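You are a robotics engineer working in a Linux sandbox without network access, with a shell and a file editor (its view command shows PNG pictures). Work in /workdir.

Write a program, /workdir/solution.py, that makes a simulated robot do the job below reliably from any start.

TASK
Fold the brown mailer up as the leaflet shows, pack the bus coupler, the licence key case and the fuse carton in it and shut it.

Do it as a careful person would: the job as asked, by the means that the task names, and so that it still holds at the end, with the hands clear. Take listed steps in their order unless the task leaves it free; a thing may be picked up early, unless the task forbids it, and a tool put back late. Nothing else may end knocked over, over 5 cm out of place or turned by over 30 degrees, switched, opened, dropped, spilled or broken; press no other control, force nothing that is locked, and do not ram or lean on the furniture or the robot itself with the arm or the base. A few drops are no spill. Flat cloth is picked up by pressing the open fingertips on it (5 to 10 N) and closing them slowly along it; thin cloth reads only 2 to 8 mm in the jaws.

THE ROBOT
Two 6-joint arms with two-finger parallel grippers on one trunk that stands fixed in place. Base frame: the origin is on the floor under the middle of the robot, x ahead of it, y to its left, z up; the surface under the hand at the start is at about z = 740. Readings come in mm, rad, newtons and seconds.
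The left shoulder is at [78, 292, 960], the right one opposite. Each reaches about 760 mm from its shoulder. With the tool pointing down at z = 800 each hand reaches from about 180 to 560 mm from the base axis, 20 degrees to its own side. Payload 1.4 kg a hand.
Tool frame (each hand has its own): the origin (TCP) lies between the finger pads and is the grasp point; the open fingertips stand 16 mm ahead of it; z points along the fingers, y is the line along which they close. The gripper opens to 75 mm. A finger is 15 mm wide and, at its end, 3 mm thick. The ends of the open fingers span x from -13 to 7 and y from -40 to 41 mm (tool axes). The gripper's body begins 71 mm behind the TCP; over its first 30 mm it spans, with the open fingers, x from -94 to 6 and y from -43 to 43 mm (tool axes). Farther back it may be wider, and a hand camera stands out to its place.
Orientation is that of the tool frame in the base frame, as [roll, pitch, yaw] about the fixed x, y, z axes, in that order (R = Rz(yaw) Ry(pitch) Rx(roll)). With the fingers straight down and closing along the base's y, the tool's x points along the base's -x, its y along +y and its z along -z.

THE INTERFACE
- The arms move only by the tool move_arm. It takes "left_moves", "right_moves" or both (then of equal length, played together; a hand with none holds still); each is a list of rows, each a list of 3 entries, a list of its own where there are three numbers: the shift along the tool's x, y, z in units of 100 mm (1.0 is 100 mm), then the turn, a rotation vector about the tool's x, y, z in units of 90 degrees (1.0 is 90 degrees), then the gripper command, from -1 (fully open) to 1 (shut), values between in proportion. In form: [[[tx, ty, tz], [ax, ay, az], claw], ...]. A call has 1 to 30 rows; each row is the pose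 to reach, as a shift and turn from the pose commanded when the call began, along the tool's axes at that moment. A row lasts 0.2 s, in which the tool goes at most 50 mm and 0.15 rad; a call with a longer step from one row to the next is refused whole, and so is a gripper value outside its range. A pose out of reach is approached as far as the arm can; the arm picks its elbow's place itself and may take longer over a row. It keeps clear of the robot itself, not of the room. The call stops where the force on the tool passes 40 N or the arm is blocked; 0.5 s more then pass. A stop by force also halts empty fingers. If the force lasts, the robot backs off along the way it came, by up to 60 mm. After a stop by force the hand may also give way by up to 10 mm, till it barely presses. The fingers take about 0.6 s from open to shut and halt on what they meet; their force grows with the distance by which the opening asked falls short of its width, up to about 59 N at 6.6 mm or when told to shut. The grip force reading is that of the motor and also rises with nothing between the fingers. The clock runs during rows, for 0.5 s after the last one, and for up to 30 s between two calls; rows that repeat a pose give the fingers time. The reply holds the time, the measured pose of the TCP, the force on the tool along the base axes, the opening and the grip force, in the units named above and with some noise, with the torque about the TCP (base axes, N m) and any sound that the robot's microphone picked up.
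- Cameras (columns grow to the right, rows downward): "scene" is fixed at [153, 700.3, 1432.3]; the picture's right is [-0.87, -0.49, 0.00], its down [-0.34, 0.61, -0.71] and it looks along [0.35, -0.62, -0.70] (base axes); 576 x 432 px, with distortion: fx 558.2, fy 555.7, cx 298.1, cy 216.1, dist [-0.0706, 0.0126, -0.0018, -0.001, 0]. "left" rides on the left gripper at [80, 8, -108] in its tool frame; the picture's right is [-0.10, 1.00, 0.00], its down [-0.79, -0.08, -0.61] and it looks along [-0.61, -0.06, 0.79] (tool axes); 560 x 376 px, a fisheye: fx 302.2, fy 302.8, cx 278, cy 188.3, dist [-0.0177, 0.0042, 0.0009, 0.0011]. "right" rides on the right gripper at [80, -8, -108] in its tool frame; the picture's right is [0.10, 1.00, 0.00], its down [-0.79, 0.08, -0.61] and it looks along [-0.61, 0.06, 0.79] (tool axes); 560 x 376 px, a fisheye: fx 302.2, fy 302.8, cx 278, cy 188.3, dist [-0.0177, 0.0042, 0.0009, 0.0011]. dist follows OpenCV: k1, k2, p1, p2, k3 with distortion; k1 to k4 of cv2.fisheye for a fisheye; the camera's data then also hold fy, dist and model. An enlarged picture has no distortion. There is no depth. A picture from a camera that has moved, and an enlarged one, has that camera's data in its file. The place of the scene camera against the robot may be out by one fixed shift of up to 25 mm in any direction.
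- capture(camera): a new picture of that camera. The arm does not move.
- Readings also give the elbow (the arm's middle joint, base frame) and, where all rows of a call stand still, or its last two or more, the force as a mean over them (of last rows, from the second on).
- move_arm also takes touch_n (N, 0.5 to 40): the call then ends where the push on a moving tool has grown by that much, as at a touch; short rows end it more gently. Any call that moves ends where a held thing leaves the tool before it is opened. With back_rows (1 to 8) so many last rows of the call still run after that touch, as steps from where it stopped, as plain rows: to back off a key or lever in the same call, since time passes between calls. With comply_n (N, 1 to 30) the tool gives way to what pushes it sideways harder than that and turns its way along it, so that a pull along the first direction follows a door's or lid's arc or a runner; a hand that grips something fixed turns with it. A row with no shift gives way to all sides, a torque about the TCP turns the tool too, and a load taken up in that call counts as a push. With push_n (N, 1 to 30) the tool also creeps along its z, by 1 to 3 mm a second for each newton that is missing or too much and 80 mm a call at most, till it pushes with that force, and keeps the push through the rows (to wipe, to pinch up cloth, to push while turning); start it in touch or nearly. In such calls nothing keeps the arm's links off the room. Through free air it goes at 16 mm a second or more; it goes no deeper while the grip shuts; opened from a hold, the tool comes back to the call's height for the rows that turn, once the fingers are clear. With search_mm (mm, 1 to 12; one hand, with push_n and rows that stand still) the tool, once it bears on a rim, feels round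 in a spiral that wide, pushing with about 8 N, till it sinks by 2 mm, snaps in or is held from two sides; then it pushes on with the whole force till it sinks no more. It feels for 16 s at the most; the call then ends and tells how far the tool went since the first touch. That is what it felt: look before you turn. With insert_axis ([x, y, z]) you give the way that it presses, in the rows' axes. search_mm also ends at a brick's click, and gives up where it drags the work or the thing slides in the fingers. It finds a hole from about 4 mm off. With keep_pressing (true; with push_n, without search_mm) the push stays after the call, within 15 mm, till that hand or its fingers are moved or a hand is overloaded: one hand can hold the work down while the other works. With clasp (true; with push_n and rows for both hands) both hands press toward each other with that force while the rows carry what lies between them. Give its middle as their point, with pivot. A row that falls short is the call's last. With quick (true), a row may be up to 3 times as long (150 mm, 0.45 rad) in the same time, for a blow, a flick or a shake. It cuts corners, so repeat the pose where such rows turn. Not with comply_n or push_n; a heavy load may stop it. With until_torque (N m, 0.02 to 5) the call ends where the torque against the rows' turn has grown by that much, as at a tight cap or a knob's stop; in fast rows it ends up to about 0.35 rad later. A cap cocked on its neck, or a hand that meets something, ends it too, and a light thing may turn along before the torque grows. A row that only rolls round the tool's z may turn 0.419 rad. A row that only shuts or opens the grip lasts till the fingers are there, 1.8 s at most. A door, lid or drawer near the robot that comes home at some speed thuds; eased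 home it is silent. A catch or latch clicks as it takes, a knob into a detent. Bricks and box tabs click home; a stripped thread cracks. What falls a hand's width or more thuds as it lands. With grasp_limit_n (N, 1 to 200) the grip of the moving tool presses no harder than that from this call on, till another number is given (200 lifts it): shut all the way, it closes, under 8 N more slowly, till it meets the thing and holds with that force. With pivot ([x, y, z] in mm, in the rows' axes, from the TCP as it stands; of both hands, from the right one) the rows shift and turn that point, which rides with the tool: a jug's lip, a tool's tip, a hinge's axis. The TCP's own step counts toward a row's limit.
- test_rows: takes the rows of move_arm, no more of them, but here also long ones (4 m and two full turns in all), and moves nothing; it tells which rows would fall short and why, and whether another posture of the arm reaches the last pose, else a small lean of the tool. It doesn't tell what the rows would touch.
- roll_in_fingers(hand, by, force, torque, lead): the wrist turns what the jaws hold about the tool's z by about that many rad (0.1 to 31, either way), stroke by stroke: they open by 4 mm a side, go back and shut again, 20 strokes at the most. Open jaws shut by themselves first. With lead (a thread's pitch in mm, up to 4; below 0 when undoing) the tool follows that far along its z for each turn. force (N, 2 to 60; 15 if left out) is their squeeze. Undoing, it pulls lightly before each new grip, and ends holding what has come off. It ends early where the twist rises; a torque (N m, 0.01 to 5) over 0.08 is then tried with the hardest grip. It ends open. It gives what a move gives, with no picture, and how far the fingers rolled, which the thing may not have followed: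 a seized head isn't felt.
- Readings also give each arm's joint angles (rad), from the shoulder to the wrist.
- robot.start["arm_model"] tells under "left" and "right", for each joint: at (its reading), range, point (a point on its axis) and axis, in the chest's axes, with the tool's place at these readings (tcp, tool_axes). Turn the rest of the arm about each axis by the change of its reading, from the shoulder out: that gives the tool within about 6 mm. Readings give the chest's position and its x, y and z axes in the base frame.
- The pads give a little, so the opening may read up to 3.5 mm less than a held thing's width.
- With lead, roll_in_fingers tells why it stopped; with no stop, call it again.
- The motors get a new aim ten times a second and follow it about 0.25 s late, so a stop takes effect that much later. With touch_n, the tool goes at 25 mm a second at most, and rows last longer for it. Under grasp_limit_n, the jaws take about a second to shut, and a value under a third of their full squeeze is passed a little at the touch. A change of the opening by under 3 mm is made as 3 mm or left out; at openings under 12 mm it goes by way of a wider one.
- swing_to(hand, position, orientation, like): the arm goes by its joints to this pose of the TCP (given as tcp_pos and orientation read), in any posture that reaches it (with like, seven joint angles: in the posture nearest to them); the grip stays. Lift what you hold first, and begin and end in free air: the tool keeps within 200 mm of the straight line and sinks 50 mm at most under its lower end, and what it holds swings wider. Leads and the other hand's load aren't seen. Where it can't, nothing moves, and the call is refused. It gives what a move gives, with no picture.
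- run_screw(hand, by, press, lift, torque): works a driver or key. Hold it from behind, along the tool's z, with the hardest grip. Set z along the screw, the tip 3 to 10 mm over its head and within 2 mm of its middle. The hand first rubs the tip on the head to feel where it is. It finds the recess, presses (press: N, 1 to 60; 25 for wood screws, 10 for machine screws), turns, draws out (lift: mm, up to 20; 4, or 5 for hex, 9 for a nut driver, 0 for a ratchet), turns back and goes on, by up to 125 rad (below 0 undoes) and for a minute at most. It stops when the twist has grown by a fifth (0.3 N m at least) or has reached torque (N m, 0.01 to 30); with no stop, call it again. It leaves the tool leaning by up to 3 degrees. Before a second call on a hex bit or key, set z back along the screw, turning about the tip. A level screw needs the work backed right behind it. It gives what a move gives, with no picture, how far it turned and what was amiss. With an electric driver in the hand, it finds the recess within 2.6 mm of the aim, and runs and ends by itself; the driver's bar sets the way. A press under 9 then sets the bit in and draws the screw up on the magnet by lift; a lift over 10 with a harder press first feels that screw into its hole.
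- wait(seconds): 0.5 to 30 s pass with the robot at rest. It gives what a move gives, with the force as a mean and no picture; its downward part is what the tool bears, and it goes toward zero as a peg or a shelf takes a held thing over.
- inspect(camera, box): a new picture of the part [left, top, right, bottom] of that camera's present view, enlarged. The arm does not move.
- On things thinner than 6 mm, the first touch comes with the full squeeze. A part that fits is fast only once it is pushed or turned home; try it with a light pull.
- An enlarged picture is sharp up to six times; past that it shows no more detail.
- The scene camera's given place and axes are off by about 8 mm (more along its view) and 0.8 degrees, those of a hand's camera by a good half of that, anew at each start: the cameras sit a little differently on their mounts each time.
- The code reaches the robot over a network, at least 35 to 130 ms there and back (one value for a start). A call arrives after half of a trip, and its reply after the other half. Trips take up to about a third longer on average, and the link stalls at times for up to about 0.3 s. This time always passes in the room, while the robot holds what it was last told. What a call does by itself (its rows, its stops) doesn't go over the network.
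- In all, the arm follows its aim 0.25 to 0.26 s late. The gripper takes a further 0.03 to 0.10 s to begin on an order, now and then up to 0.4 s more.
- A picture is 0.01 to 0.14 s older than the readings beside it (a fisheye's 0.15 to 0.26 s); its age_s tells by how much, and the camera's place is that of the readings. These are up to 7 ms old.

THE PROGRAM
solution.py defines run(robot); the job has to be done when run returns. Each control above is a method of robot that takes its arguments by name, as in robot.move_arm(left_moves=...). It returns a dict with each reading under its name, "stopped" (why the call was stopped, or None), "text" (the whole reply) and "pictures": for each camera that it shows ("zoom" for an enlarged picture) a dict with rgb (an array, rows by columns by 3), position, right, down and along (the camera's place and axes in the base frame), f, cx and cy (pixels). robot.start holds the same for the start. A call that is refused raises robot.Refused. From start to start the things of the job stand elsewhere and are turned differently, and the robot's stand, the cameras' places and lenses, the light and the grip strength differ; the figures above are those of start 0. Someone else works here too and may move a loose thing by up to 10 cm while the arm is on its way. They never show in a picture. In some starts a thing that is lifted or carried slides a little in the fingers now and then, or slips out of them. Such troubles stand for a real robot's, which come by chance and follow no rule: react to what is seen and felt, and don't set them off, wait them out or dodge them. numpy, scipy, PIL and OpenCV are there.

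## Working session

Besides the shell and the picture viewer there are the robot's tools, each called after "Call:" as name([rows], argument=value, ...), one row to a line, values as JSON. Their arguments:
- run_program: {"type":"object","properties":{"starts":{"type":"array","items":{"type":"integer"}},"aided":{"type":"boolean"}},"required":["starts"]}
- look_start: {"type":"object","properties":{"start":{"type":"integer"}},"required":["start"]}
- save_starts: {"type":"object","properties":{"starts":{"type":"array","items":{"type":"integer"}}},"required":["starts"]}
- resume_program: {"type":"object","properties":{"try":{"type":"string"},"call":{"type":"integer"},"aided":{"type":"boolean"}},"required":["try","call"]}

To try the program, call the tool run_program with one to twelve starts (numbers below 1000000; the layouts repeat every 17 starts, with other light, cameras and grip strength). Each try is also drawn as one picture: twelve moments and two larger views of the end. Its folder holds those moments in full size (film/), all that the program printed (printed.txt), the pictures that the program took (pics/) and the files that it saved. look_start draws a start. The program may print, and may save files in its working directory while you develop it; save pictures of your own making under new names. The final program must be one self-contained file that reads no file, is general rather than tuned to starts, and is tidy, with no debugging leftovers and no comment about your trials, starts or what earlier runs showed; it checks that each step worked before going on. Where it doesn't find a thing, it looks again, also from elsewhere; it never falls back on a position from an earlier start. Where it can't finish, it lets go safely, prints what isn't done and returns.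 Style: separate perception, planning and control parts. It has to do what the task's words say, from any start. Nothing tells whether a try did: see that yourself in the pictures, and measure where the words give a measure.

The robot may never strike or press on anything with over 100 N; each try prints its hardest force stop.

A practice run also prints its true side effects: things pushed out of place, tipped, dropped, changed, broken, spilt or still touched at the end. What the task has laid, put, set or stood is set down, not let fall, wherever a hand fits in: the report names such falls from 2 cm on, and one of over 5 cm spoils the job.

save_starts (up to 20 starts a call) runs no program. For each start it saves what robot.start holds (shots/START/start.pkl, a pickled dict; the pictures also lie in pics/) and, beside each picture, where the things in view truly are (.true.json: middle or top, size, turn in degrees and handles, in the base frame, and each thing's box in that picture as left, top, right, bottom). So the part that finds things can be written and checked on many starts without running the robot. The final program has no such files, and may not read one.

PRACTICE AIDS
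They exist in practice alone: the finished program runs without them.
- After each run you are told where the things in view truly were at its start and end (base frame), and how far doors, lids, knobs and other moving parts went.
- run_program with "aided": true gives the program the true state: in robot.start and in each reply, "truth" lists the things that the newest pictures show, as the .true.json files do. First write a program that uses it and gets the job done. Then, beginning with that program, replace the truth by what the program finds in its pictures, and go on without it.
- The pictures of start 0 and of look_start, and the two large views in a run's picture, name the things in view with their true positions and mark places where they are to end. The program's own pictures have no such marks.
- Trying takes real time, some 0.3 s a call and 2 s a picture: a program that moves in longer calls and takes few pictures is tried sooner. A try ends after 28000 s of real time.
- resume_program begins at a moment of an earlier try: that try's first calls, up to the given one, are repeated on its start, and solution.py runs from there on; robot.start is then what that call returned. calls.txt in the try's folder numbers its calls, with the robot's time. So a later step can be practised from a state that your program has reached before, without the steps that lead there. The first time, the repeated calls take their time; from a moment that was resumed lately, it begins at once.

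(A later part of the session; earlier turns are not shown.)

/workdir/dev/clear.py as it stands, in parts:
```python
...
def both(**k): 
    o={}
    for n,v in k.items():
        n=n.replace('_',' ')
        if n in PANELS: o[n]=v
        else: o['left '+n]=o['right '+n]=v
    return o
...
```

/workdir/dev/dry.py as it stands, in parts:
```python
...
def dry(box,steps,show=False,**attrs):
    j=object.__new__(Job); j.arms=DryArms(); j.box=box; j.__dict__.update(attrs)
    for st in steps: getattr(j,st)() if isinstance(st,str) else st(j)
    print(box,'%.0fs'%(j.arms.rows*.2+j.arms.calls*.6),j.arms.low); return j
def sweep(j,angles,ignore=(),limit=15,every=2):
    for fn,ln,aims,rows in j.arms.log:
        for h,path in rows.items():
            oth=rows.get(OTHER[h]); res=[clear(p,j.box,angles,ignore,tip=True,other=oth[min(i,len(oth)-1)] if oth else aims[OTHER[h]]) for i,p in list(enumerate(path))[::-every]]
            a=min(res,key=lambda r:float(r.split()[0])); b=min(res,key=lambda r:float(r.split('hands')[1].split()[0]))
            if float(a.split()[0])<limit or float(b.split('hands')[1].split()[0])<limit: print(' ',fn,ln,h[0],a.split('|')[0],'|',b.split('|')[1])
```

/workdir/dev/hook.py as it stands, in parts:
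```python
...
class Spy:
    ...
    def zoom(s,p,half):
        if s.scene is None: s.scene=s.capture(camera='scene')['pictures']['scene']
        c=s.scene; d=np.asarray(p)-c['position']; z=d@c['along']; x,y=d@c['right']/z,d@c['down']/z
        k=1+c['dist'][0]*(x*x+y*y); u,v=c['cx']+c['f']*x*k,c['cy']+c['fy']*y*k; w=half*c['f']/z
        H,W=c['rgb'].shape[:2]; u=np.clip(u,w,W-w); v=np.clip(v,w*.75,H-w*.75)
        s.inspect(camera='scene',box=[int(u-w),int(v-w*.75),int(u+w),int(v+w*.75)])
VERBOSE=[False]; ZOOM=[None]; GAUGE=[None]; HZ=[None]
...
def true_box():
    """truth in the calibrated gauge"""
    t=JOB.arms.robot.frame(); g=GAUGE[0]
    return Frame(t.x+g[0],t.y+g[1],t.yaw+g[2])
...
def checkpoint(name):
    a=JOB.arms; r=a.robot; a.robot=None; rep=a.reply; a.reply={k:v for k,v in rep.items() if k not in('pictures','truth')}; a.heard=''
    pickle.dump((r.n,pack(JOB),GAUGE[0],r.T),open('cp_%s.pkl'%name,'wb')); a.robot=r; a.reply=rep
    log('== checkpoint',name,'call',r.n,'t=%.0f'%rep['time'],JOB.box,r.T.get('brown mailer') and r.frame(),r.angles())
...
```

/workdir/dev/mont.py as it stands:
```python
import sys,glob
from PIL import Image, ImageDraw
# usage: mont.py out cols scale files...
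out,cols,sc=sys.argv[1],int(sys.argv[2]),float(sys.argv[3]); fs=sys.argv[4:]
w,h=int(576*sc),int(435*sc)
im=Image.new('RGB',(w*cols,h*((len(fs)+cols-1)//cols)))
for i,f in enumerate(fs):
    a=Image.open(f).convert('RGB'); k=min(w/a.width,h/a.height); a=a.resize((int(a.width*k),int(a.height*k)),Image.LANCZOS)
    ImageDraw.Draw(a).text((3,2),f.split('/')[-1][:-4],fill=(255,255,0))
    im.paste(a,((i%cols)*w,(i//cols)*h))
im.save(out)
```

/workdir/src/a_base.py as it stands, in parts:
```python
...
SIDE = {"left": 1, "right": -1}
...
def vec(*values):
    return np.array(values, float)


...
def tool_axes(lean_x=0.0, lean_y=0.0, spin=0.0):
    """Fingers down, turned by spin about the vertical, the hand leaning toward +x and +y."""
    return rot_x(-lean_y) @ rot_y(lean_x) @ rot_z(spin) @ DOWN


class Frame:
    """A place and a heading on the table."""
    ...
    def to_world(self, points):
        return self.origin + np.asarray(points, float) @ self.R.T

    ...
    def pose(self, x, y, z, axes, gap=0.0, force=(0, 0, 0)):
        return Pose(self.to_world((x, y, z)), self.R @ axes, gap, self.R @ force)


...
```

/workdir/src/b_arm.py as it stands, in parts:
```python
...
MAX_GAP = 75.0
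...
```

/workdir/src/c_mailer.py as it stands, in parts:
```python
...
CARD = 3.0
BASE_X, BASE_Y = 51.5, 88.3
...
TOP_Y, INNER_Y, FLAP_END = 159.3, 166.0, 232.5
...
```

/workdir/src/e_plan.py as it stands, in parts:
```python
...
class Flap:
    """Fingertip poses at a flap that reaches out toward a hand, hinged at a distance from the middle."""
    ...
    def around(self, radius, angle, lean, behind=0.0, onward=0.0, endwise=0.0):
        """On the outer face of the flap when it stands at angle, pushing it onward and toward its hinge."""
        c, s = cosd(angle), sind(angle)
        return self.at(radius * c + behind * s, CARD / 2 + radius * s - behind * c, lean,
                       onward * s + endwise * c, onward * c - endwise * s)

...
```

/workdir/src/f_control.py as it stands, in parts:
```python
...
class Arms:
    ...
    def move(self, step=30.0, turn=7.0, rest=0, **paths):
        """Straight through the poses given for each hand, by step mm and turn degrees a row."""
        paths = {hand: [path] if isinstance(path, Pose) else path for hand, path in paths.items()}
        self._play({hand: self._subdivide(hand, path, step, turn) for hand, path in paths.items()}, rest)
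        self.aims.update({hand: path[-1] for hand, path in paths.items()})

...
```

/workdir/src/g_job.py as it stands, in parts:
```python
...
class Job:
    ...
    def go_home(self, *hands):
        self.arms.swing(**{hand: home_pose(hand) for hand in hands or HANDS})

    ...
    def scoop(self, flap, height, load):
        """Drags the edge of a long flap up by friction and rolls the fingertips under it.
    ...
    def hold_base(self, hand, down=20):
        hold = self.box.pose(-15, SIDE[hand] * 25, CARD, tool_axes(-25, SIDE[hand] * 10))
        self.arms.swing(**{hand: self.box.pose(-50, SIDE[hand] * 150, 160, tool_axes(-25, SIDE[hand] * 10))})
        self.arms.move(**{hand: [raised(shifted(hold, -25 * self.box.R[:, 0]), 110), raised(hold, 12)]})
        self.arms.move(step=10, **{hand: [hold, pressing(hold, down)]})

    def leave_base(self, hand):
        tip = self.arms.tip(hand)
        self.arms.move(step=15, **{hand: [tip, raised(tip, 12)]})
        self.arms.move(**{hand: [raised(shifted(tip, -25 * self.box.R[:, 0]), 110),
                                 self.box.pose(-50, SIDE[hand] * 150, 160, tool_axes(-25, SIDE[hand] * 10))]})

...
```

```bash
cd /workdir; cat src/f_control.py src/g_job.py
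```

```text
# ======================================================================================
# Control
# ======================================================================================

class Stopped(Failure):
    """The robot ended a move by itself."""


class Arms:
    """Moves the fingertips along paths that are given in true coordinates."""
    ROWS_PER_CALL = 30

    def __init__(self, robot):
        self.robot = robot
        self.reply = robot.start
        self.models = {hand: ArmModel(hand) for hand in HANDS}
        self.sent = {hand: self.read_tip(hand) for hand in HANDS}
        self.aims = {hand: self.tip(hand) for hand in HANDS}
        self.heard = ""

    def adopt(self, models):
        self.models = models
        self.aims = {hand: Pose(*models[hand].true_tip(*self.sent[hand]), self.aims[hand].gap) for hand in HANDS}

    def read_tip(self, hand):
        R = Rotation.from_euler("xyz", self.reply[hand + "_orientation"]).as_matrix()
        return vec(*self.reply[hand + "_tcp_pos"]) + TCP_TO_TIP * R[:, 2], R

    def opening(self, hand):
        return float(np.clip(self.reply[hand + "_gripper_width"], 0, MAX_GAP))

    def tip(self, hand):
        """Where the fingertips are."""
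        return Pose(*self.models[hand].true_tip(*self.read_tip(hand)), self.opening(hand))

    def push(self, hand):
        """The force that the fingertips exert, judged by how far the joints have yielded."""
        q = inverse(hand, *self.read_tip(hand))[0]
        return np.linalg.lstsq(give(hand, q), inverse(hand, *self.sent[hand])[0] - q, rcond=None)[0]

    def look(self, hand):
        picture = self.robot.capture(camera=hand)["pictures"][hand]
        return View(picture, self.models[hand], self.read_tip(hand))

    def wait(self, seconds):
        self.reply = self.robot.wait(seconds=seconds)

    def move(self, step=30.0, turn=7.0, rest=0, **paths):
        """Straight through the poses given for each hand, by step mm and turn degrees a row."""
        paths = {hand: [path] if isinstance(path, Pose) else path for hand, path in paths.items()}
        self._play({hand: self._subdivide(hand, path, step, turn) for hand, path in paths.items()}, rest)
        self.aims.update({hand: path[-1] for hand, path in paths.items()})

    def swing(self, rest=0, **goals):
        """To a pose by the joints: for long ways through free air."""
        rows = {}
        for hand, goal in goals.items():
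            start, end = inverse(hand, *self.sent[hand])[0], self._joints(hand, goal)
            fine = [forward(hand, q) for q in np.linspace(start, end, 21)]
            longest = max(max(np.linalg.norm(a[0] - b[0]) / 38, np.linalg.norm(to_rotvec(a[1].T @ b[1])) / 0.135)
                          for a, b in zip(fine, fine[1:]))
            count = max(1, int(np.ceil(20 * longest)))
            rows[hand] = [Pose(*forward(hand, q), goal.gap) for q in np.linspace(start, end, count + 1)[1:]]
        self._play(rows, rest)
        self.aims.update(goals)

    def settle(self, hand, pose, tolerance=1.5):
        """Takes out what the soft joints leave between a pose in free air and the fingertips."""
        for _ in range(2):
            miss = pose.p - self.tip(hand).p
            if np.linalg.norm(miss) < tolerance or np.linalg.norm(miss) > 12:
                return
            self.move(**{hand: pose._replace(p=self.aims[hand].p + miss)})

    def _joints(self, hand, pose):
        q, margin = self.models[hand].joints_for(pose)
        if margin < 0.015:
            raise Failure(f"the {hand} hand does not reach {np.round(pose.p)}")
        return q

    def _subdivide(self, hand, path, step, turn):
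        rows, start = [], self.aims[hand]
        for end in path:
            w = to_rotvec(start.R.T @ end.R)
            first, last = (forward(hand, self._joints(hand, pose)) for pose in (start, end))
            count = int(np.ceil(max(np.linalg.norm(last[0] - first[0]) / step,
                                    np.degrees(np.linalg.norm(to_rotvec(first[1].T @ last[1]))) / turn, 1)))
            for t in np.arange(1, count + 1) / count:
                pose = Pose(start.p + t * (end.p - start.p), start.R @ from_rotvec(t * w),
                            start.gap + t * (end.gap - start.gap), start.force + t * (end.force - start.force))
                rows.append(Pose(*forward(hand, self._joints(hand, pose)), pose.gap))
            start = end
        return rows

    def _play(self, rows, rest, **options):
        count = max(len(path) for path in rows.values()) + rest
        rows = {hand: path + path[-1:] * (count - len(path)) for hand, path in rows.items()}
        for first in range(0, count, self.ROWS_PER_CALL):
            part = {hand: path[first:first + self.ROWS_PER_CALL] for hand, path in rows.items()}
            moves = {hand + "_moves": [self._row(hand, pose) for pose in path] for hand, path in part.items()}
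            self.reply = self.robot.move_arm(**moves, **options)
            self.heard += self.reply["text"]
            self.sent.update({hand: path[-1][:2] for hand, path in part.items()})
            if self.reply["stopped"] or "out of reach" in self.reply["text"]:
                self.sent = {hand: self.read_tip(hand) for hand in HANDS}
                self.adopt(self.models)
                raise Stopped(self.reply["stopped"] or "a pose was out of reach")

    def _row(self, hand, pose):
        p, R = self.sent[hand]
        shift = R.T @ (pose.p - TCP_TO_TIP * pose.R[:, 2] - p + TCP_TO_TIP * R[:, 2])
        claw = float(np.clip(1 - 2 * pose.gap / MAX_GAP, -1, 1))
        return [(shift / 100).tolist(), (to_rotvec(R.T @ pose.R) / (np.pi / 2)).tolist(), claw]


# ======================================================================================
# The job
# ======================================================================================

class Job:
    def __init__(self, robot):
        self.arms = Arms(robot)
        self.box = None
        self.groups, self.frames, self.touches = [], [], []

    # ---- looking ---------------------------------------------------------------------

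    def go_home(self, *hands):
        self.arms.swing(**{hand: home_pose(hand) for hand in hands or HANDS})

    def look_from(self, hand, pose):
        self.arms.swing(rest=2, **{hand: pose})
        return self.arms.look(hand)

    def find_blank(self):
        self.go_home()
        self.arms.swing(rest=2, **{hand: survey_pose(hand) for hand in HANDS})
        views = [self.arms.look(hand) for hand in HANDS]
        guess = search_blank(views)
        for view in views:
            sighting = sight_blank(view, guess)
            if sighting:
                self.box = blank_frame(view, sighting)
        if self.box is None:
            raise Failure("the flat mailer was not found")
        self.go_home()

    def learn_arms(self):
        group = []
        for hand in HANDS:
            for pose in calibration_poses(hand, self.box):
                if self.arms.models[hand].reaches(pose):
                    group.append(sight_blank(self.look_from(hand, pose), self.box))
            self.go_home(hand)
        self.note_sightings(group, self.box)
        self.feel_blank()

    def note_sightings(self, group, frame):
        self.groups.append([sighting for sighting in group if sighting])
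        self.frames.append(frame)
        self.recalibrate()

    def recalibrate(self):
        models, self.frames = calibrate(self.groups, self.frames, self.touches)
        self.arms.adopt(models)
        self.box = self.frames[-1]

    def feel_blank(self):
        """Both hands come down on the blank, which tells the true height of the fingertips."""
        grip = Frame(self.box.x, self.box.y, np.clip(wrap(self.box.yaw, 90), -30, 30))
        self.arms.swing(**drag_poses(grip, 90))
        self.arms.move(**drag_poses(grip, 20))
        for height in (2, -3, -8, -13):
            self.arms.move(step=8, **{hand: pressing(pose, 4) for hand, pose in drag_poses(grip, height).items()})
            if all(self.arms.push(hand)[2] < -3.5 for hand in HANDS):
                break
        self.touches = [(hand, self.arms.read_tip(hand), TABLE_Z + CARD) for hand in HANDS]
        self.lift_off(*HANDS)
        self.recalibrate()

    def look_at_blank(self, guess):
        group = []
        for hand in HANDS:
            view = self.look_from(hand, overview_pose(hand, guess))
            group.append(sight_blank(view, guess) or sight_blank(view, search_blank([view])))
            self.go_home(hand)
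            if group[-1]:
                guess = blank_frame(view, group[-1])
        self.note_sightings(group, guess)

    # ---- sliding the blank -----------------------------------------------------------

    def slide_blank(self, goal):
        for _ in range(8):
            turn, shift = wrap(goal.yaw - self.box.yaw), (goal.origin - self.box.origin)[:2]
            if abs(turn) < 7 and np.linalg.norm(shift) < 20:
                return
            self.look_at_blank(self.drag(np.clip(turn, -52, 52), shift))
        raise Failure("the blank could not be turned")

    def drag(self, turn, shift):
        arms, box = self.arms, self.box
        stroke = 1.38 * turn + 5 * np.sign(turn)
        start, end = Frame(box.x, box.y, -stroke / 2), Frame(box.x + shift[0], box.y + shift[1], stroke / 2)
        arms.swing(**drag_poses(start, 90))
        arms.move(step=15, **{hand: [raised(pose, 10), pressing(pose, 4)] for hand, pose in drag_poses(start, CARD).items()})
        arms.move(step=9, **drag_stroke(start, end))
        self.lift_off(*HANDS)
        self.go_home()
        return Frame(end.x, end.y, box.yaw + turn)

    # ---- holding and lifting ---------------------------------------------------------

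    def press(self, hand, pose, down=12):
        self.arms.swing(**{hand: backed_off(raised(pose, 40), 130)})
        self.arms.move(**{hand: [backed_off(raised(pose, 12), 30), raised(pose, 12)]})
        self.arms.move(step=10, **{hand: [pose, pressing(pose, down)]})

    def lift_off(self, *hands):
        tips = {hand: self.arms.tip(hand) for hand in hands}
        self.arms.move(step=15, **{hand: [tip, raised(tip, 10)] for hand, tip in tips.items()})
        self.arms.move(**{hand: [backed_off(raised(tip, 10), 30), backed_off(raised(tip, 40), 100)]
                          for hand, tip in tips.items()})

    def catch_edge(self, flap):
        """Presses one corner of the fingertips against the edge of a flat flap.

        Returns a function that gives the pose which holds that edge at an angle.
        """
        arms, hand = self.arms, flap.hand

        def beside(out, up, inward=0.0, upward=0.0):
            return flap.cornered(flap.at(flap.length + out, up, 3, inward, upward), *LIFTING_CORNER)

        arms.swing(**{hand: flap.at(flap.length + 14, 100, 5)})
        arms.move(**{hand: beside(12, 12)})
        arms.move(step=8, **{hand: beside(12, -1, upward=-5)})
        table = flap.locate(arms.tip(hand))[1]
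        arms.move(step=6, **{hand: [beside(12, table), beside(2, table, flap.preload), beside(2, table, flap.preload, -6)]})
        edge = flap.locate(arms.tip(hand))[0]

        def holding(angle, load, axes=LIFTING_CORNER):
            return raised(flap.cornered(flap.around(edge, angle, 0, 1.5, load, flap.preload), *axes), table)

        return holding

    def scoop(self, flap, height, load):
        """Drags the edge of a long flap up by friction and rolls the fingertips under it.

        The far corner of the fingertips lifts; tilting then brings their near corner below the card.
        """
        holding = self.catch_edge(flap)
        lift = [(0, 3, 10, -10), (0.07, 3, 10, -10), (0.2, 3, 10, -10), (0.33, 3, 10, -10), (0.5, 3, -26, -10),
                (0.65, 28, -26, -5), (0.85, 52, -24, 0), (1, 70, -22, 0)]
        path = [holding(np.degrees(np.arcsin(share * height / flap.length)), load, axes) for share, *axes in lift]
        self.arms.move(step=12, turn=6, **{flap.hand: path})

    def crease(self, flap, leans, start, radius=52):
        """With the fingertips behind a flap, folds it as far as it goes and lets it back gently."""
        def on_flap(angle, share=1.0):
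            return flap.around(radius, angle, np.interp(angle, *leans), 4,
                               share * crease_moment(flap.width, angle) / radius)

        self.arms.move(step=12, **{flap.hand: [on_flap(a) for a in range(start, 171, 5)]})
        self.arms.wait(4)
        self.arms.move(step=10, **{flap.hand: [on_flap(a, max(a - 80, 0) / 65) for a in range(170, 65, -8)]})

    # ---- the leaflet's steps ---------------------------------------------------------

    def turn_sideways(self):
        self.slide_blank(Frame(np.clip(self.box.x, 360, 440), 0, 90))

    def raise_back(self):
        arms, work = self.arms, self.box.turned(-90)
        self.press("right", work.pose(0, -28, CARD, tool_axes(0, -50)), 16)
        chain = Flap("left", work, BASE_X, TUCK_END - BASE_X, 2 * EAR_Y)
        self.scoop(chain, 60, 0.3)
        arms.move(step=10, left=[chain.around(radius, a, 70, 4, crease_moment(chain.width, a) / radius)
                                 for radius, a in ((170, 26), (135, 40), (90, 48))])
        self.crease(chain, ((55, 100), (70, 45)), 55)
        arms.move(left=[chain.at(70, 60, 50), chain.at(200, 110, 30)])
        self.go_home("left")
        self.lift_off("right")
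        self.go_home("right")

    def raise_front(self):
        """Tips the blank back by its lid, so that the fingertips get under the short front wall."""
        arms, work = self.arms, self.box.turned(-90)
        wall = Flap("right", work, BASE_X, WALL, 2 * EAR_Y, along=25)
        way_in = [work.pose(-120, 250, 200, tool_axes(-10)), work.pose(-120, 0, 200, tool_axes(-10))]
        before_lid, hold = work.pose(-20, 10, 185, tool_axes(-25)), work.pose(-55, 12, CARD, tool_axes(-8, 0))
        arms.swing(right=wall.at(WALL + 60, 80, 50))
        arms.move(left=[*way_in, before_lid], right=wall.at(WALL + 18, 8, 62))
        arms.move(step=14, left=work.pose(-20, 150, 185, tool_axes(-25)))
        arms.move(step=15, right=wall.at(WALL - 28, 7, 62))
        arms.move(step=14, left=before_lid)
        arms.move(left=[work.pose(-60, 5, 110, tool_axes(-8)), raised(hold, 25)])
        arms.move(step=8, left=[hold, pressing(hold, 16)])
        arms.move(step=8, right=[wall.around(46, a, 62, 4, 1.5) for a in (25, 35, 45)])
        self.crease(wall, ((55, 90, 140), (62, 45, 55)), 55)
        arms.move(right=[wall.at(70, 60, 40), wall.at(130, 130, 20)])
        self.go_home("right")
        arms.move(step=15, left=[arms.tip("left"), raised(hold, 12)])
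        arms.move(left=[work.pose(-80, 0, 100, tool_axes(-8)), *way_in[::-1]])
        self.go_home("left")

    def turn_ahead(self, goal):
        """The left hand takes the standing front wall and slides the mailer to a frame."""
        arms, start = self.arms, self.box

        def at_wall(frame, x, z, gap, down=0.0):
            return frame.pose(x, 0, z, rot_z(-90) @ tool_axes(-24), gap, (0, 0, -down))

        arms.move(left=[at_wall(start, -68, 110, 60), at_wall(start, -68, 42, 60)])
        arms.move(step=4, left=at_wall(start, -53, 42, 0), rest=2)
        way = [between(start, goal, t) for t in np.linspace(0, 1, 13)]
        arms.move(turn=4, left=[at_wall(frame, -53, 42, 0, 2) for frame in way])
        arms.move(step=4, left=[at_wall(goal, -53, 42, 0), at_wall(goal, -62, 42, 45)], rest=2)
        arms.move(left=at_wall(goal, -62, 110, 45))
        self.box = goal

    def hold_base(self, hand, down=20):
        hold = self.box.pose(-15, SIDE[hand] * 25, CARD, tool_axes(-25, SIDE[hand] * 10))
        self.arms.swing(**{hand: self.box.pose(-50, SIDE[hand] * 150, 160, tool_axes(-25, SIDE[hand] * 10))})
        self.arms.move(**{hand: [raised(shifted(hold, -25 * self.box.R[:, 0]), 110), raised(hold, 12)]})
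        self.arms.move(step=10, **{hand: [hold, pressing(hold, down)]})

    def leave_base(self, hand):
        tip = self.arms.tip(hand)
        self.arms.move(step=15, **{hand: [tip, raised(tip, 12)]})
        self.arms.move(**{hand: [raised(shifted(tip, -25 * self.box.R[:, 0]), 110),
                                 self.box.pose(-50, SIDE[hand] * 150, 160, tool_axes(-25, SIDE[hand] * 10))]})

    def fold_ear(self, hand, end, wall_angle, top=140):
        arms, ear = self.arms, Ear(hand, self.box, end, wall_angle)
        outside = shifted(ear.behind(-20), 60 * SIDE[hand] * self.box.R[:, 1])
        arms.swing(**{hand: raised(outside, 70)})
        arms.move(**{hand: [outside, ear.behind(-20)]})
        arms.move(step=10, **{hand: [ear.behind(a, np.interp(a, (0, 30, 140), (0, 1.2, 2.4))) for a in range(-20, top + 1, 10)]})
        arms.wait(3)
        arms.move(step=10, **{hand: [ear.behind(a, np.interp(a, (80, 140), (0, 2.4))) for a in range(top, 59, -10)]})
        arms.move(**{hand: backed_off(ear.behind(60), 70)})
```

```bash
cd /workdir; cat dev/hook.py dev/build.py dev/dry.py dev/clear.py dev/s1.py dev/s2.py dev/s3.py dev/lib.py; ls runs/048_start4 runs/048_start4/pics
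```

```text
# ---------------- dev harness
import pickle,base64,builtins,traceback
np.set_printoptions(suppress=True,precision=1,linewidth=220)
_out=open('out.txt','w')
def log(*a): builtins.print(*a,file=_out,flush=True)
SHORT={'front wall':'F','back wall':'B','lid':'L','tuck flap':'T'}
class Spy:
    def __init__(s,robot,n=0): s.r=robot; s.n=n; s.start=robot.start; s.T={}; s.scene=None; s.take(robot.start); s.L=[]
    def take(s,r):
        for t in r.get('truth',[]): s.T[t['name']]=t
        s.fresh={t['name'] for t in r.get('truth',[])}
    def __getattr__(s,k):
        f=getattr(s.r,k)
        if not callable(f) or k=='Refused': return f
        def g(**a):
            r=f(**a); s.n+=1; s.take(r); s.reply=r
            if k=='move_arm': s.L.append((s.n,{k:v for k,v in r.items() if k!='pictures'}))
            return r
        return g
    def angles(s):
        return ' '.join('%s=%.0f'%(SHORT.get(n[13:],''.join(w[0] for w in n.split()[2:])),t['now']) for n,t in sorted(s.T.items()) if 'now' in t and abs(t['now'])>1.5 and n in s.fresh)
    def frame(s):
        t=s.T['brown mailer']; return Frame(t['centre'][0],t['centre'][1],t['yaw']+90)
    def zoom(s,p,half):
        if s.scene is None: s.scene=s.capture(camera='scene')['pictures']['scene']
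        c=s.scene; d=np.asarray(p)-c['position']; z=d@c['along']; x,y=d@c['right']/z,d@c['down']/z
        k=1+c['dist'][0]*(x*x+y*y); u,v=c['cx']+c['f']*x*k,c['cy']+c['fy']*y*k; w=half*c['f']/z
        H,W=c['rgb'].shape[:2]; u=np.clip(u,w,W-w); v=np.clip(v,w*.75,H-w*.75)
        s.inspect(camera='scene',box=[int(u-w),int(v-w*.75),int(u+w),int(v+w*.75)])
VERBOSE=[False]; ZOOM=[None]; GAUGE=[None]; HZ=[None]
_play=Arms._play
WANT={}
def AIM(self,h,rows): return WANT[h].p
_move,_swing=Arms.move,Arms.swing
def spy_move(self,*a,**k):
    WANT.update({h:(k[h] if isinstance(k[h],Pose) else k[h][-1]) for h in HANDS if h in k}); return _move(self,*a,**k)
def spy_swing(self,*a,**k):
    WANT.update({h:k[h] for h in HANDS if h in k}); return _swing(self,*a,**k)
Arms.move,Arms.swing=spy_move,spy_swing
def spy_play(self,rows,rest,**o):
    try: _play(self,rows,rest,**o)
    finally:
        r=self.robot
        if r.L: r.L[-1][1]['cmd']={h:inverse(h,*self.sent[h])[0] for h in HANDS}
        if VERBOSE[0] and JOB.box:
            f=JOB.box; m=r.T.get('brown mailer')
            s=' '.join('%s %s d%s F%s'%(h[0],np.round(f.to_local(self.tip(h).p)).astype(int),np.round(f.R.T@(self.tip(h).p-AIM(self,h,rows))).astype(int),np.round(f.R.T@self.push(h),1))+(' g%.0f/%.0f'%(rows[h][-1].gap,self.opening(h)) if self.opening(h)>1 else '') for h in rows)
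            snd=[l for l in self.reply['text'].split('\n') if any(w in l for w in ('sound','click','hear','thud','stopped','short'))]
            log(r.n,s,'|',r.angles(),'|',m and '%s %.0f'%(np.round(f.to_local(m['centre'])).astype(int),wrap(m['yaw']+90-f.yaw))+(' tilt %s'%m['tilt'] if m['tilt'] else ''),*snd)
        if ZOOM[0] and JOB.box and min(self.tip(h).p[2] for h in rows)<TABLE_Z+ZOOM[0][2]: r.zoom(JOB.box.to_world(ZOOM[0][0]),ZOOM[0][1])
        if HZ[0]:
            h,w=HZ[0]; r.inspect(camera=h,box=[max(0,278-w),max(0,164-int(w*.75)),min(560,278+w),min(376,164+int(w*.75))]) if w else r.capture(camera=h)
Arms._play=spy_play
def true_box():
    """truth in the calibrated gauge"""
    t=JOB.arms.robot.frame(); g=GAUGE[0]
    return Frame(t.x+g[0],t.y+g[1],t.yaw+g[2])
def set_gauge():
    t=JOB.arms.robot.frame(); b=JOB.box; GAUGE[0]=(b.x-t.x,b.y-t.y,wrap(b.yaw-t.yaw)); log('gauge',np.array(GAUGE[0]))
def checkpoint(name):
    a=JOB.arms; r=a.robot; a.robot=None; rep=a.reply; a.reply={k:v for k,v in rep.items() if k not in('pictures','truth')}; a.heard=''
    pickle.dump((r.n,pack(JOB),GAUGE[0],r.T),open('cp_%s.pkl'%name,'wb')); a.robot=r; a.reply=rep
    log('== checkpoint',name,'call',r.n,'t=%.0f'%rep['time'],JOB.box,r.T.get('brown mailer') and r.frame(),r.angles())
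def pack(o):
    if isinstance(o,tuple) and hasattr(o,'_fields'): return ('@t',type(o).__name__,[pack(v) for v in o])
    if isinstance(o,(list,tuple)): return ('@l',isinstance(o,list),[pack(v) for v in o])
    if isinstance(o,dict): return {k:pack(v) for k,v in o.items()}
    if hasattr(o,'__dict__') and type(o).__name__ in globals(): return None if type(o).__name__=='View' else ('@o',type(o).__name__,pack(o.__dict__))
    return o
def unpack(o):
    if isinstance(o,dict): return {k:unpack(v) for k,v in o.items()}
    if isinstance(o,tuple):
        if o[0]=='@t': return globals()[o[1]](*map(unpack,o[2]))
        if o[0]=='@l': return (list if o[1] else tuple)(map(unpack,o[2]))
        x=object.__new__(globals()[o[1]]); x.__dict__=unpack(o[2]); return x
    return o
def run(robot):
    global JOB
    spy=Spy(robot); JOB=Job(spy)
    if STATE:
        n,j,GAUGE[0],T=pickle.loads(base64.b64decode(STATE)); old=unpack(j); JOB.arms.__dict__.update({k:v for k,v in old.arms.__dict__.items() if k!='robot'})
        JOB.__dict__.update({k:v for k,v in old.__dict__.items() if k!='arms'}); spy.n=n; spy.T={**T,**spy.T}
    try: script(JOB,spy)
    except Exception: log(traceback.format_exc()[-900:])
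    pickle.dump(spy.L,open('log.pkl','wb'))
"""build.py script.py [RUN[_startS] checkpoint]"""
import sys,glob,base64,pickle
src=''.join(open(f).read() for f in sorted(glob.glob('/workdir/src/[a-h]_*.py')))
state=None
if len(sys.argv)>2:
    f=sorted(glob.glob('/workdir/runs/%s*/cp_%s.pkl'%(sys.argv[2].zfill(3),sys.argv[3])))[0]; b=open(f,'rb').read(); state=base64.b64encode(b).decode()
    print('resume',f.split('/')[3],pickle.loads(b)[0])
out=src+open('/workdir/dev/hook.py').read()+'\nSTATE=%r\n'%state+open(sys.argv[1]).read()
compile(out,'s','exec'); open('/workdir/solution.py','w').write(out)
# offline dry run of job steps: reach and (optionally) clearance
exec(open('/workdir/dev/lib.py').read()); exec(open('/workdir/dev/clear.py').read())
import pickle,inspect as _insp
class DryArms(Arms):
    def __init__(s):
        s.models={h:ArmModel(h) for h in HANDS}; s.aims={h:home_pose(h) for h in HANDS}
        s.sent={h:forward(h,s.models[h].joints_for(s.aims[h])[0]) for h in HANDS}; s.heard=''; s.rows=0; s.calls=0; s.log=[]; s.low={}
    def read_tip(s,h): return s.sent[h]
    def tip(s,h): return s.aims[h]._replace(force=np.zeros(3))
    def opening(s,h): return s.aims[h].gap
    def push(s,h): return s.aims[h].force
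    def wait(s,t): s.rows+=5*t
    def _joints(s,h,pose):
        q,m=s.models[h].joints_for(pose); cam=pose.p+pose.R@vec(80,0,-124)
        if m<0.1 or (cam[0]<190 and cam[2]<960):
            fr=[f for f in _insp.stack() if f.function not in('_joints','_subdivide','move','swing','<genexpr>','<dictcomp>')][0]
            k=(fr.function,fr.lineno,h); s.low[k]=min(s.low.get(k,(9,999))[0],round(m,2)),min(s.low.get(k,(9,999))[1],int(cam[0]) if cam[2]<960 else 999)
        return q
    def _play(s,rows,rest,**o):
        n=max(map(len,rows.values()))+rest; s.rows+=n; s.calls+=1
        fr=[f for f in _insp.stack() if f.function not in('_play','move','swing')][0]
        s.log.append((fr.function,fr.lineno,{h:s.aims[h] for h in HANDS},rows)); s.sent.update({h:p[-1][:2] for h,p in rows.items()})
def dry(box,steps,show=False,**attrs):
    j=object.__new__(Job); j.arms=DryArms(); j.box=box; j.__dict__.update(attrs)
    for st in steps: getattr(j,st)() if isinstance(st,str) else st(j)
    print(box,'%.0fs'%(j.arms.rows*.2+j.arms.calls*.6),j.arms.low); return j
def sweep(j,angles,ignore=(),limit=15,every=2):
    for fn,ln,aims,rows in j.arms.log:
        for h,path in rows.items():
            oth=rows.get(OTHER[h]); res=[clear(p,j.box,angles,ignore,tip=True,other=oth[min(i,len(oth)-1)] if oth else aims[OTHER[h]]) for i,p in list(enumerate(path))[::-every]]
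            a=min(res,key=lambda r:float(r.split()[0])); b=min(res,key=lambda r:float(r.split('hands')[1].split()[0]))
            if float(a.split()[0])<limit or float(b.split('hands')[1].split()[0])<limit: print(' ',fn,ln,h[0],a.split('|')[0],'|',b.split('|')[1])
# offline clearance of the hand against the mailer model / other hand
from scipy.spatial import cKDTree
def hand_cloud(gap):
    P=[];tag=[]
    for up in list(range(0,30,3))+list(range(30,88,6)):
        xs=np.interp(up,(0,46,69,87),(-6,-45,-94,-94)); th=np.interp(up,(0,26,69,87),(2,6,23.5,23.5))
        for x in np.linspace(xs,6,max(3,int((6-xs)/7))):
            for s in (1,-1):
                for y in (gap/2,gap/2+th): P.append((x,s*y,-up)); tag.append('tip' if up<12 else 'finger%d'%up)
    for up in range(87,185,8):
        for x in np.linspace(-94,6,12):
            for y in np.linspace(-43,43,11):
                if (abs(y)==43 or x in(-94,6) or up==87) and (up<120 or np.hypot(x+44,y)<60): P.append((x,y,-up)); tag.append('body')
    for x in (6,20,35,50,60,70,80,90,100):
        for y in (-22,0,22):
            for up in (108,124,145):
                if x>=60 or (up==124): P.append((x,y,-up)); tag.append('cam')
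    return np.array(P,float),np.array(tag)
def world_cloud(pose):
    P,t=hand_cloud(pose.gap); return pose.p+P@pose.R.T,t
_pp={}
for n,pn in PANELS.items():
    o=np.array(pn.outline); g=np.stack(np.meshgrid(np.arange(o[:,0].min(),o[:,0].max(),2.5),np.arange(o[:,1].min(),o[:,1].max(),2.5)),-1).reshape(-1,2)+.01
    g=np.vstack([g[inside(pn.outline,g)],rim_points(pn.outline,2.5)[0]]); _pp[n]=np.column_stack([g,np.full(len(g),1.5)])
def box_cloud(frame,angles,ignore=()):
    pl=fold(angles); N=[n for n in PANELS if not any(n.endswith(i) for i in ignore)]
    return frame.to_world(np.vstack([_pp[n]@pl[n][0].T+pl[n][1] for n in N])),np.concatenate([[n]*len(_pp[n]) for n in N])
def clear(pose,frame,angles,ignore=(),tip=False,other=None,hand=None):
    P,t=world_cloud(pose); B,n=box_cloud(frame,angles,ignore)
    k=np.ones(len(P),bool) if tip else t!='tip'
    d,i=cKDTree(B).query(P[k]); j=np.argmin(d); s='%4.0f %s-%s'%(d[j]-1.5,t[k][j],n[i[j]])
    s+=' table %.0f'%(P[t!='tip'][:,2].min()-TABLE_Z)
    if other is not None:
        Q,u=world_cloud(other); d,i=cKDTree(Q).query(P); j=np.argmin(d); s+=' | hands %.0f %s-%s'%(d[j],t[j],u[i[j]])
    if hand: s+=' | reach %.2f camx %.0f'%(ArmModel(hand).joints_for(pose)[1],(pose.p+pose.R@vec(80,0,-124))[0])
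    return s
def both(**k): 
    o={}
    for n,v in k.items():
        n=n.replace('_',' ')
        if n in PANELS: o[n]=v
        else: o['left '+n]=o['right '+n]=v
    return o
def draw(fn,scenes,size=330):
    """scenes: list of (frame, angles, poses); three orthographic views each"""
    im=np.full((size*len(scenes),size*3,3),255,np.uint8)
    for r,(f,a,poses) in enumerate(scenes):
        L=[(f.to_local(box_cloud(f,a)[0]),(60,110,170))]+[(f.to_local(world_cloud(p)[0]),c) for p,c in zip(poses,[(200,0,0),(0,140,0)])]
        for c,(i,j,o) in enumerate([(0,2,-120),(1,2,-120),(1,0,0)]):
            for P,col in L:
                u=((P[:,i])*.7+size/2).astype(int); v=(size/2-(P[:,j]+o)*.7).astype(int); k=(u>=0)&(u<size)&(v>=0)&(v<size)
                im[r*size+v[k],c*size+u[k]]=col
    cv2.imwrite(fn,im)
def script(job,spy):
    job.find_blank(); log(job.box,spy.frame())
    job.learn_arms(); log(job.box,[len(g) for g in job.groups],[job.arms.models[h].true_tip(*t)[0][2] for h,t,z in job.touches]); checkpoint('cal')
    VERBOSE[0]=True
    job.turn_sideways(); set_gauge(); log([len(g) for g in job.groups]); 
    checkpoint('side')
    ZOOM[0]=((60,0,80),200,100)
    job.raise_back(); checkpoint('back'); job.box=true_box()
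    job.raise_front(); checkpoint('front')
def script(job,spy):
    VERBOSE[0]=True; arms=job.arms; job.box=true_box(); work=job.box.turned(-90)
    wall = Flap("right", work, BASE_X, WALL, 2 * EAR_Y, along=-20)
    arms.move(right=[wall.at(130, 130, 20)]); job.go_home("right")
    tip=arms.tip('left'); arms.move(step=15,left=[tip,raised(tip,12)]); arms.move(left=work.pose(-20,0,100,tool_axes(-8)))
    job.turn_ahead(Frame(400,0,0)); job.go_home('left'); checkpoint('ahead'); job.box=true_box()
    A=lambda n: spy.T['brown mailer %s wall'%n]['now']
    for hand in ('right','left'):
        job.hold_base(OTHER[hand])
        ZOOM[0]=((0,0,40),170,60) if hand=='left' else None
        job.fold_ear(hand,1,A('back')); job.fold_ear(hand,-1,A('front')); job.go_home(hand)
        if hand=='right': job.leave_base('left')
    checkpoint('ears')
def script(job,spy):
    arms=job.arms; hand='right'; end=WALL; hold=arms.aims['left']
    def F(): return spy.T['brown mailer front wall']['now']
    def trial(mode,along,push=3.4,ax=(3,0,0)):
        flap = Flap("right", true_box().turned(-90), BASE_X, WALL,170,along)
        def loc(): return flap.locate(arms.tip(hand))
        def beside(out, up, inward=0.0, upward=0.0): return flap.cornered(flap.at(end + out, up, 3, inward, upward), *ax)
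        arms.move(**{hand: beside(8, 12)})
        arms.move(step=8, **{hand: beside(8, -1, upward=-5)})
        t = loc()[1]
        if mode in 'AE': path=[beside(8,t,0,-2),beside(2,t,push,-2),beside(2,t,push,-6)]
        if mode in 'BD': path=[beside(8,t,0,-2),beside(2,t,push,-2),beside(2,t,.5,-2),beside(2,t,.5,-7),beside(2,t,push,-7)]
        if mode=='C': path=[beside(2,t,6.5,-5)]*3+[beside(2,t,push,-3)]
        arms.move(step=6, **{hand:path}); edge = loc()[0]; f0=F()
        P=lambda up: raised(flap.cornered(flap.around(edge, np.degrees(np.arcsin(up / end)), 0, 1.5, up*.04, push),*ax), t)
        if mode in 'DE':
            arms.move(step=3,**{hand:P(0)}); arms.move(step=2,**{hand:P(5)}); arms.move(step=2,**{hand:P(10)}); f1=F(); arms.move(step=2,**{hand:P(17)})
        else: arms.move(step=6,**{hand:[P(z) for z in (0,4,8,10)]}); f1=F(); arms.move(step=6,**{hand:[P(14),P(17)]})
        out='(%.1f %.1f %.1f)'%(f0,f1,F())
        arms.move(turn=8.4,**{hand:[P(8),beside(12,8)]})
        return out
    arms.move(left=hold._replace(force=vec(0,0,-22)))
    for m in 'ABCDE': log(m,*[trial(m,a) for a in (26,34,22,30)])
import glob
exec(''.join(open(f).read() for f in sorted(glob.glob('/workdir/src/[a-h]_*.py'))))
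np.set_printoptions(suppress=True,precision=2,linewidth=200)
runs/048_start4:
calls.txt
cp_ahead.pkl
cp_ears.pkl
film
film.png
log.pkl
out.txt
pics
printed.txt
solution.py

runs/048_start4/pics:
240_scene.json
240_scene.png
241_zoom.json
241_zoom.png
243_zoom.json
243_zoom.png
246_zoom.json
246_zoom.png
248_zoom.json
248_zoom.png
251_zoom.json
251_zoom.png
253_zoom.json
253_zoom.png
256_zoom.json
256_zoom.png
```

```bash
cd /workdir; cat runs/048_start4/out.txt | tail -45; python3 dev/mont.py tmp/m.png 4 0.6 runs/048_start4/pics/*zoom.png; tail -3 runs/048_start4/calls.txt | cut -c1-200
```

```text
157 r [-180   21  128] d[ 2  1 -2] F[-0.8 -0.2  1.1] | B=69 F=79 lbe=-7 rbe=-7 | [ 0 -4  1] 1
158 r [-339  178  234] d[ 1 -4 -1] F[-0.3  0.2  0.8] | B=69 F=79 lbe=-7 rbe=-7 | [ 0 -4  1] 1
159 l [18 32  8] d[ 3  3 -4] F[ 0.1 -0.1  1.7] | B=69 F=79 lbe=-7 rbe=-7 | [ 0 -4  1] 1
160 l [ 3 20 97] d[ 3  0 -3] F[-0.1  0.2  1.2] | B=69 F=79 lbe=-7 rbe=-7 | [ 0 -4  1] 1
161 l [-69  -1  47] d[-1 -1  5] F[-0.1 -0.4 -1.6] g60/60 | B=69 F=79 lbe=-7 rbe=-7 | [ 0 -4  1] 1
162 l [-52   1  41] d[ 1  1 -1] F[-0.2 -0.1  0.3] g0/2 | B=69 F=88 lbe=-7 rbe=-7 | [-1 -5  3] 1 tilt 1
164 l [-19  59  39] d[ 2  0 -3] F[-0.1  0.4 -0.8] g0/2 | B=71 F=89 lbe=-7 rbe=-7 | [-26   2   3] -95 tilt 1
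165 l [-20  67  41] d[ 0 -1 -1] F[-0.1 -0.1  0.1] g45/45 | B=71 F=79 lbe=-7 rbe=-7 | [-26   1   1] -96
166 l [-19  68 108] d[ 1  0 -2] F[ 0.1 -0.   0.6] g45/45 | B=71 F=79 lbe=-7 | [-26   1   1] -96
167 l [-139  329  237] d[ 1 -1  2] F[-0.1  0.1 -2.2] |  | [5 2 1] 0
== checkpoint ahead call 167 t=456 (400.0, 0.0, 0.0 deg) (405.0, 2.0, 0.0 deg) 
168 l [-49 149 164] d[ 1 -1  4] F[ 1.3 -0.6 -2.6] | B=71 F=79 lbe=-7 | [4 0 1] 1
169 l [-15  24  19] d[ 0 -1  4] F[ 1.  -1.  -2.5] | B=71 F=79 lbe=-7 rbe=-7 | [4 0 1] 1
170 l [-20  26   2] d[-5  1 -1] F[  0.1  -0.6 -20.4] | B=71 F=79 lbe=-7 rbe=-7 | [4 0 1] 1
171 r [  75 -178   76] d[ 1 -3  0] F[ 0.9  1.6 -0.5] | B=71 F=79 lbe=-7 rbe=-7 | [4 0 1] 1
172 r [  79 -120    7] d[ 5 -6  1] F[ 0.2  2.  -0.3] | B=71 F=79 lbe=-7 rbe=-7 | [4 0 1] 1
173 r [ 32 -66  27] d[ 5 -2  5] F[ 2.1  3.5 -1.7] | B=65 F=79 lbe=-7 rbe=131 | [4 0 1] 1
175 r [  29 -108   22] d[0 0 0] F[ 0.1  0.1 -0.1] | B=65 F=79 lbe=-7 rbe=74 | [4 0 1] 2
176 r [ -10 -157   53] d[-2  1  0] F[-0.2 -0.3  0.2] | B=65 F=79 lbe=-7 rbe=74 | [4 0 1] 2
177 r [ -73 -175   80] d[0 0 0] F[0.1 0.3 0. ] | B=65 F=79 lbe=-7 rbe=74 | [4 0 1] 2
178 r [ -71 -116    9] d[ 2 -1 -1] F[0.2 0.3 0. ] | B=65 F=79 lbe=-7 rbe=74 rfe=4 | [4 0 1] 2
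179 r [-31 -60  18] d[-6  3  0] F[-1.3 -0.1  0.3] | B=65 F=74 lbe=-7 rbe=74 rfe=144 | [4 0 1] 2
181 r [ -28 -108   17] d[-1  0 -2] F[-0.1 -1.1  1. ] | B=65 F=74 lbe=-7 rbe=74 rfe=82 | [4 0 1] 2
182 r [ -52 -158   61] d[-1  1  0] F[0.4 0.1 0.1] | B=65 F=74 lbe=-7 rbe=74 rfe=82 | [4 0 1] 2
183 r [-136 -332  233] d[ 2  1 -2] F[ 0.  -0.1  1.6] | B=65 F=74 lbe=-7 rbe=74 rfe=82 | [4 0 1] 2
184 l [-22  27  10] d[-1  1 -4] F[-0.3  0.4  1.9] | B=65 F=74 lbe=-7 rbe=74 rfe=82 | [4 0 1] 2
185 l [-46 149 160] d[ 4 -1  0] F[-0.6  0.5  1.1] | B=65 F=74 lbe=-7 rfe=82 | [4 0 1] 2
186 r [ -50 -149  163] d[0 1 3] F[ 0.9  0.6 -1.7] | rbe=74 rfe=82 | [4 0 1] 2
187 r [-18 -24  15] d[-3  1  0] F[ 0.2  0.3 -0.2] | B=65 F=74 lbe=-7 rbe=74 rfe=82 | [4 0 1] 2
188 r [-21 -27   1] d[-6 -2 -2] F[  1.    1.  -20.4] | B=65 F=74 lbe=-7 rbe=74 rfe=82 | [4 0 1] 2
189 l [ 76 173  76] d[ 2 -2  2] F[-0.9  1.   0.4] | B=66 F=74 lbe=-7 rbe=74 rfe=82 | [4 0 1] 2
190 l [ 80 120   6] d[6 6 2] F[ 0.4 -2.2 -0.6] | B=66 F=74 lbe=-7 rbe=74 rfe=82 | [4 0 1] 1
193 l [34 65 27] d[5 2 3] F[ 1.5 -2.3 -1. ] | B=63 F=74 lbe=131 rbe=74 rfe=82 | [4 0 1] 1
196 l [ 31 107  26] d[ 0 -1  2] F[-0.4  0.3  0.1] | B=63 F=74 lbe=75 rbe=74 rfe=82 | [4 0 1] 1
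198 l [ -5 158  55] d[ 1 -1  0] F[-0.8  1.3  0.8] | B=63 F=74 lbe=75 rbe=74 rfe=82 | [4 0 1] 1
200 l [-73 175  78] d[0 0 0] F[ 0.5 -0.3 -0.2] | B=63 F=74 lbe=75 rbe=74 rfe=82 | [4 0 1] 1
201 l [-72 119   9] d[2 4 1] F[ 1.7 -5.1 -3. ] | B=63 F=74 lbe=75 lfe=4 rbe=74 rfe=82 | [4 0 1] 1
203 l [-33  62  21] d[-7 -2 -1] F[-0.7 -1.6 -0.8] | B=63 F=72 lbe=75 lfe=140 rbe=74 rfe=82 | [4 0 1] 1
206 l [-26 107  21] d[ 2 -1  0] F[0.1 0.6 0.9] | B=63 F=72 lbe=75 lfe=80 rbe=74 rfe=82 | [4 0 1] 1
208 l [-50 157  64] d[ 2 -1  1] F[-0.3  0.9  0.9] | B=63 F=72 lbe=75 lfe=80 rbe=74 rfe=82 | [4 0 1] 1
209 l [-145  328  234] d[-1  1 -1] F[ 0.2 -0.1  1.1] | B=63 F=72 lbe=75 lfe=80 rbe=74 rfe=82 | [4 0 1] 1
== checkpoint ears call 209 t=545 (401.1, 1.6, -0.6 deg) (405.0, 2.0, 0.0 deg) B=63 F=72 lbe=75 lfe=80 rbe=74 rfe=82
207 540.5 s inspect
208 541.7 s move_arm
209 544.8 s move_arm
```

View /workdir/tmp/m.png

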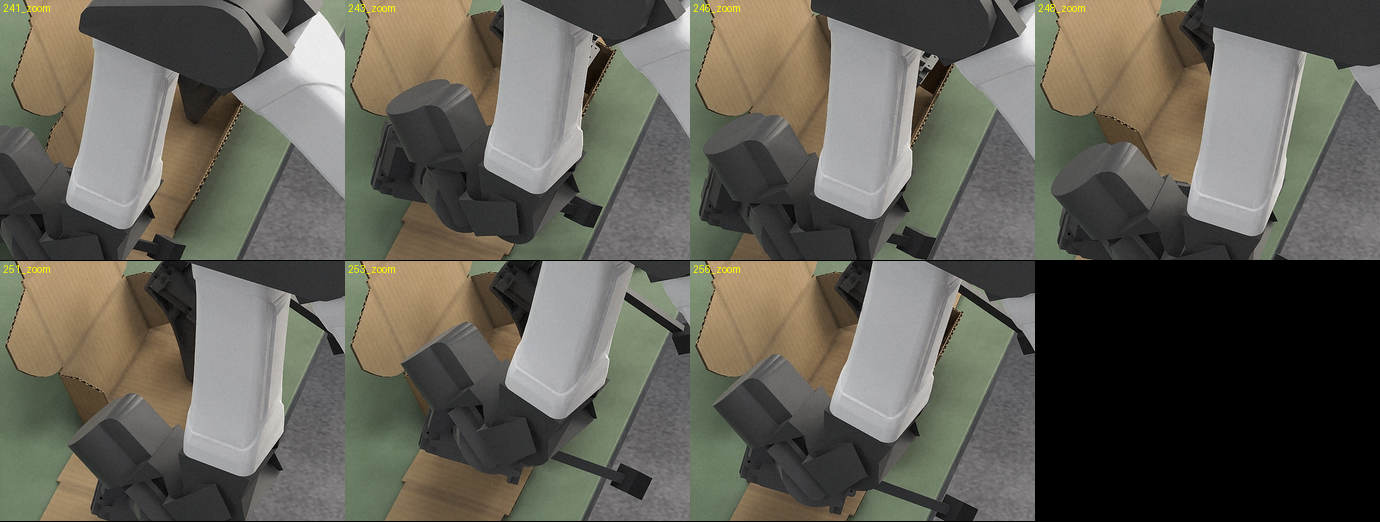

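```bash
cd /workdir; cat >> src/e_plan.py <<'EOF'



def straddle(hand, box, outer, inner, along=-15.0, force=(0, 0)):
    """The open jaws with their tips at two points (out from the middle, up) of a side wall's cross-section."""
    s, outer, inner = SIDE[hand], vec(*outer), vec(*inner)
    (out, up), span = (outer + inner) / 2, outer - inner
    axes = tool_axes(-25, s * np.degrees(np.arctan2(-span[1], span[0])))
    return box.pose(along, s * out, up, axes, min(np.linalg.norm(span), MAX_GAP), (0, s * force[0], force[1]))
EOF
python3 - <<'EOF'
import re
p='/workdir/src/g_job.py'; s=open(p).read()
s=s.replace("SIDE[hand] * 25, CARD, tool_axes(-25","SIDE[hand] * 35, CARD, tool_axes(-25")
s+='''

    def raise_side(self, hand):
        arms = self.arms
        flap = Flap(hand, self.box, BASE_Y, FLAP_END - BASE_Y, 2 * BASE_X, along=-25)
        self.scoop(flap, 48, 0.4)
        arms.move(step=10, **{hand: [flap.around(radius, a, 66, 4, 0.9) for radius, a in
                                     ((125, 30), (115, 45), (112, 60), (112, 75), (112, 90))]})

    def roll_side(self, hand):
        arms = self.arms
        for outer, inner, force in [((93, 45), (60, 110), (-2, -1)), ((92, 47), (42, 96), (-2, -1.5)),
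                                    ((92, 48), (34, 76), (-1, -2)), ((91, 45), (38, 56), (0, -2)),
                                    ((91, 36), (50, 36), (0, -1.5)), ((91, 27), (66, 27), (0, -1)),
                                    ((90, 25), (77, 25), (0, -1)), ((88, 25), (82, 25), (0, -1))]:
            arms.move(step=8, turn=5, **{hand: straddle(hand, self.box, outer, inner, force=force)})
'''
open(p,'w').write(s)
EOF
cat > dev/t1.py <<'EOF'
exec(open('/workdir/dev/dry.py').read())
b=Frame(402,0,0)
j=dry(b,[lambda j:j.hold_base('right'),lambda j:j.raise_side('left'),lambda j:j.roll_side('left')])
sweep(j,both(front=80,back=80,front_ear=80,back_ear=80),ignore=('base','left outer','left inner','left top'),limit=25)
EOF
python3 dev/t1.py
cat > dev/s2.py <<'EOF'
def script(job,spy):
    VERBOSE[0]=True; arms=job.arms; job.box=true_box()
    job.leave_base('right'); job.hold_base('right')
    job.raise_side('left'); checkpoint('up')
    ZOOM[0]=((0,60,50),130,200)
    job.roll_side('left'); 
    arms.move(step=8,left=straddle('left',job.box,(98,25),(70,25)))
    arms.move(left=straddle('left',job.box,(98,110),(70,110)))
    job.go_home('left'); spy.zoom(job.box.to_world((0,40,40)),130); checkpoint('left')
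EOF
cd dev; python3 build.py s2.py 48 ears
```

```text
(402.0, 0.0, 0.0 deg) 34s {}
  hold_base 951 r   13 body-right front ear table 25  |  hands 309 body-body
  hold_base 952 r   -1 finger66-right front ear table -39  |  hands 332 body-body
  roll_side 984 l   -1 tip-left front ear table 45  |  hands 63 tip-body
  roll_side 984 l   -1 tip-left front ear table 50  |  hands 44 tip-body
  roll_side 984 l   -1 tip-left front ear table 51  |  hands 43 finger15-body
  roll_side 984 l   -1 tip-left front ear table 50  |  hands 40 finger66-body
  roll_side 984 l   -1 tip-left front ear table 42  |  hands 34 finger72-body
  roll_side 984 l   -1 tip-left front ear table 35  |  hands 44 body-body
  roll_side 984 l   -1 finger27-left front ear table 33  |  hands 48 body-body
  roll_side 984 l   -1 tip-left front ear table 33  |  hands 50 body-body
resume 048_start4 209
```

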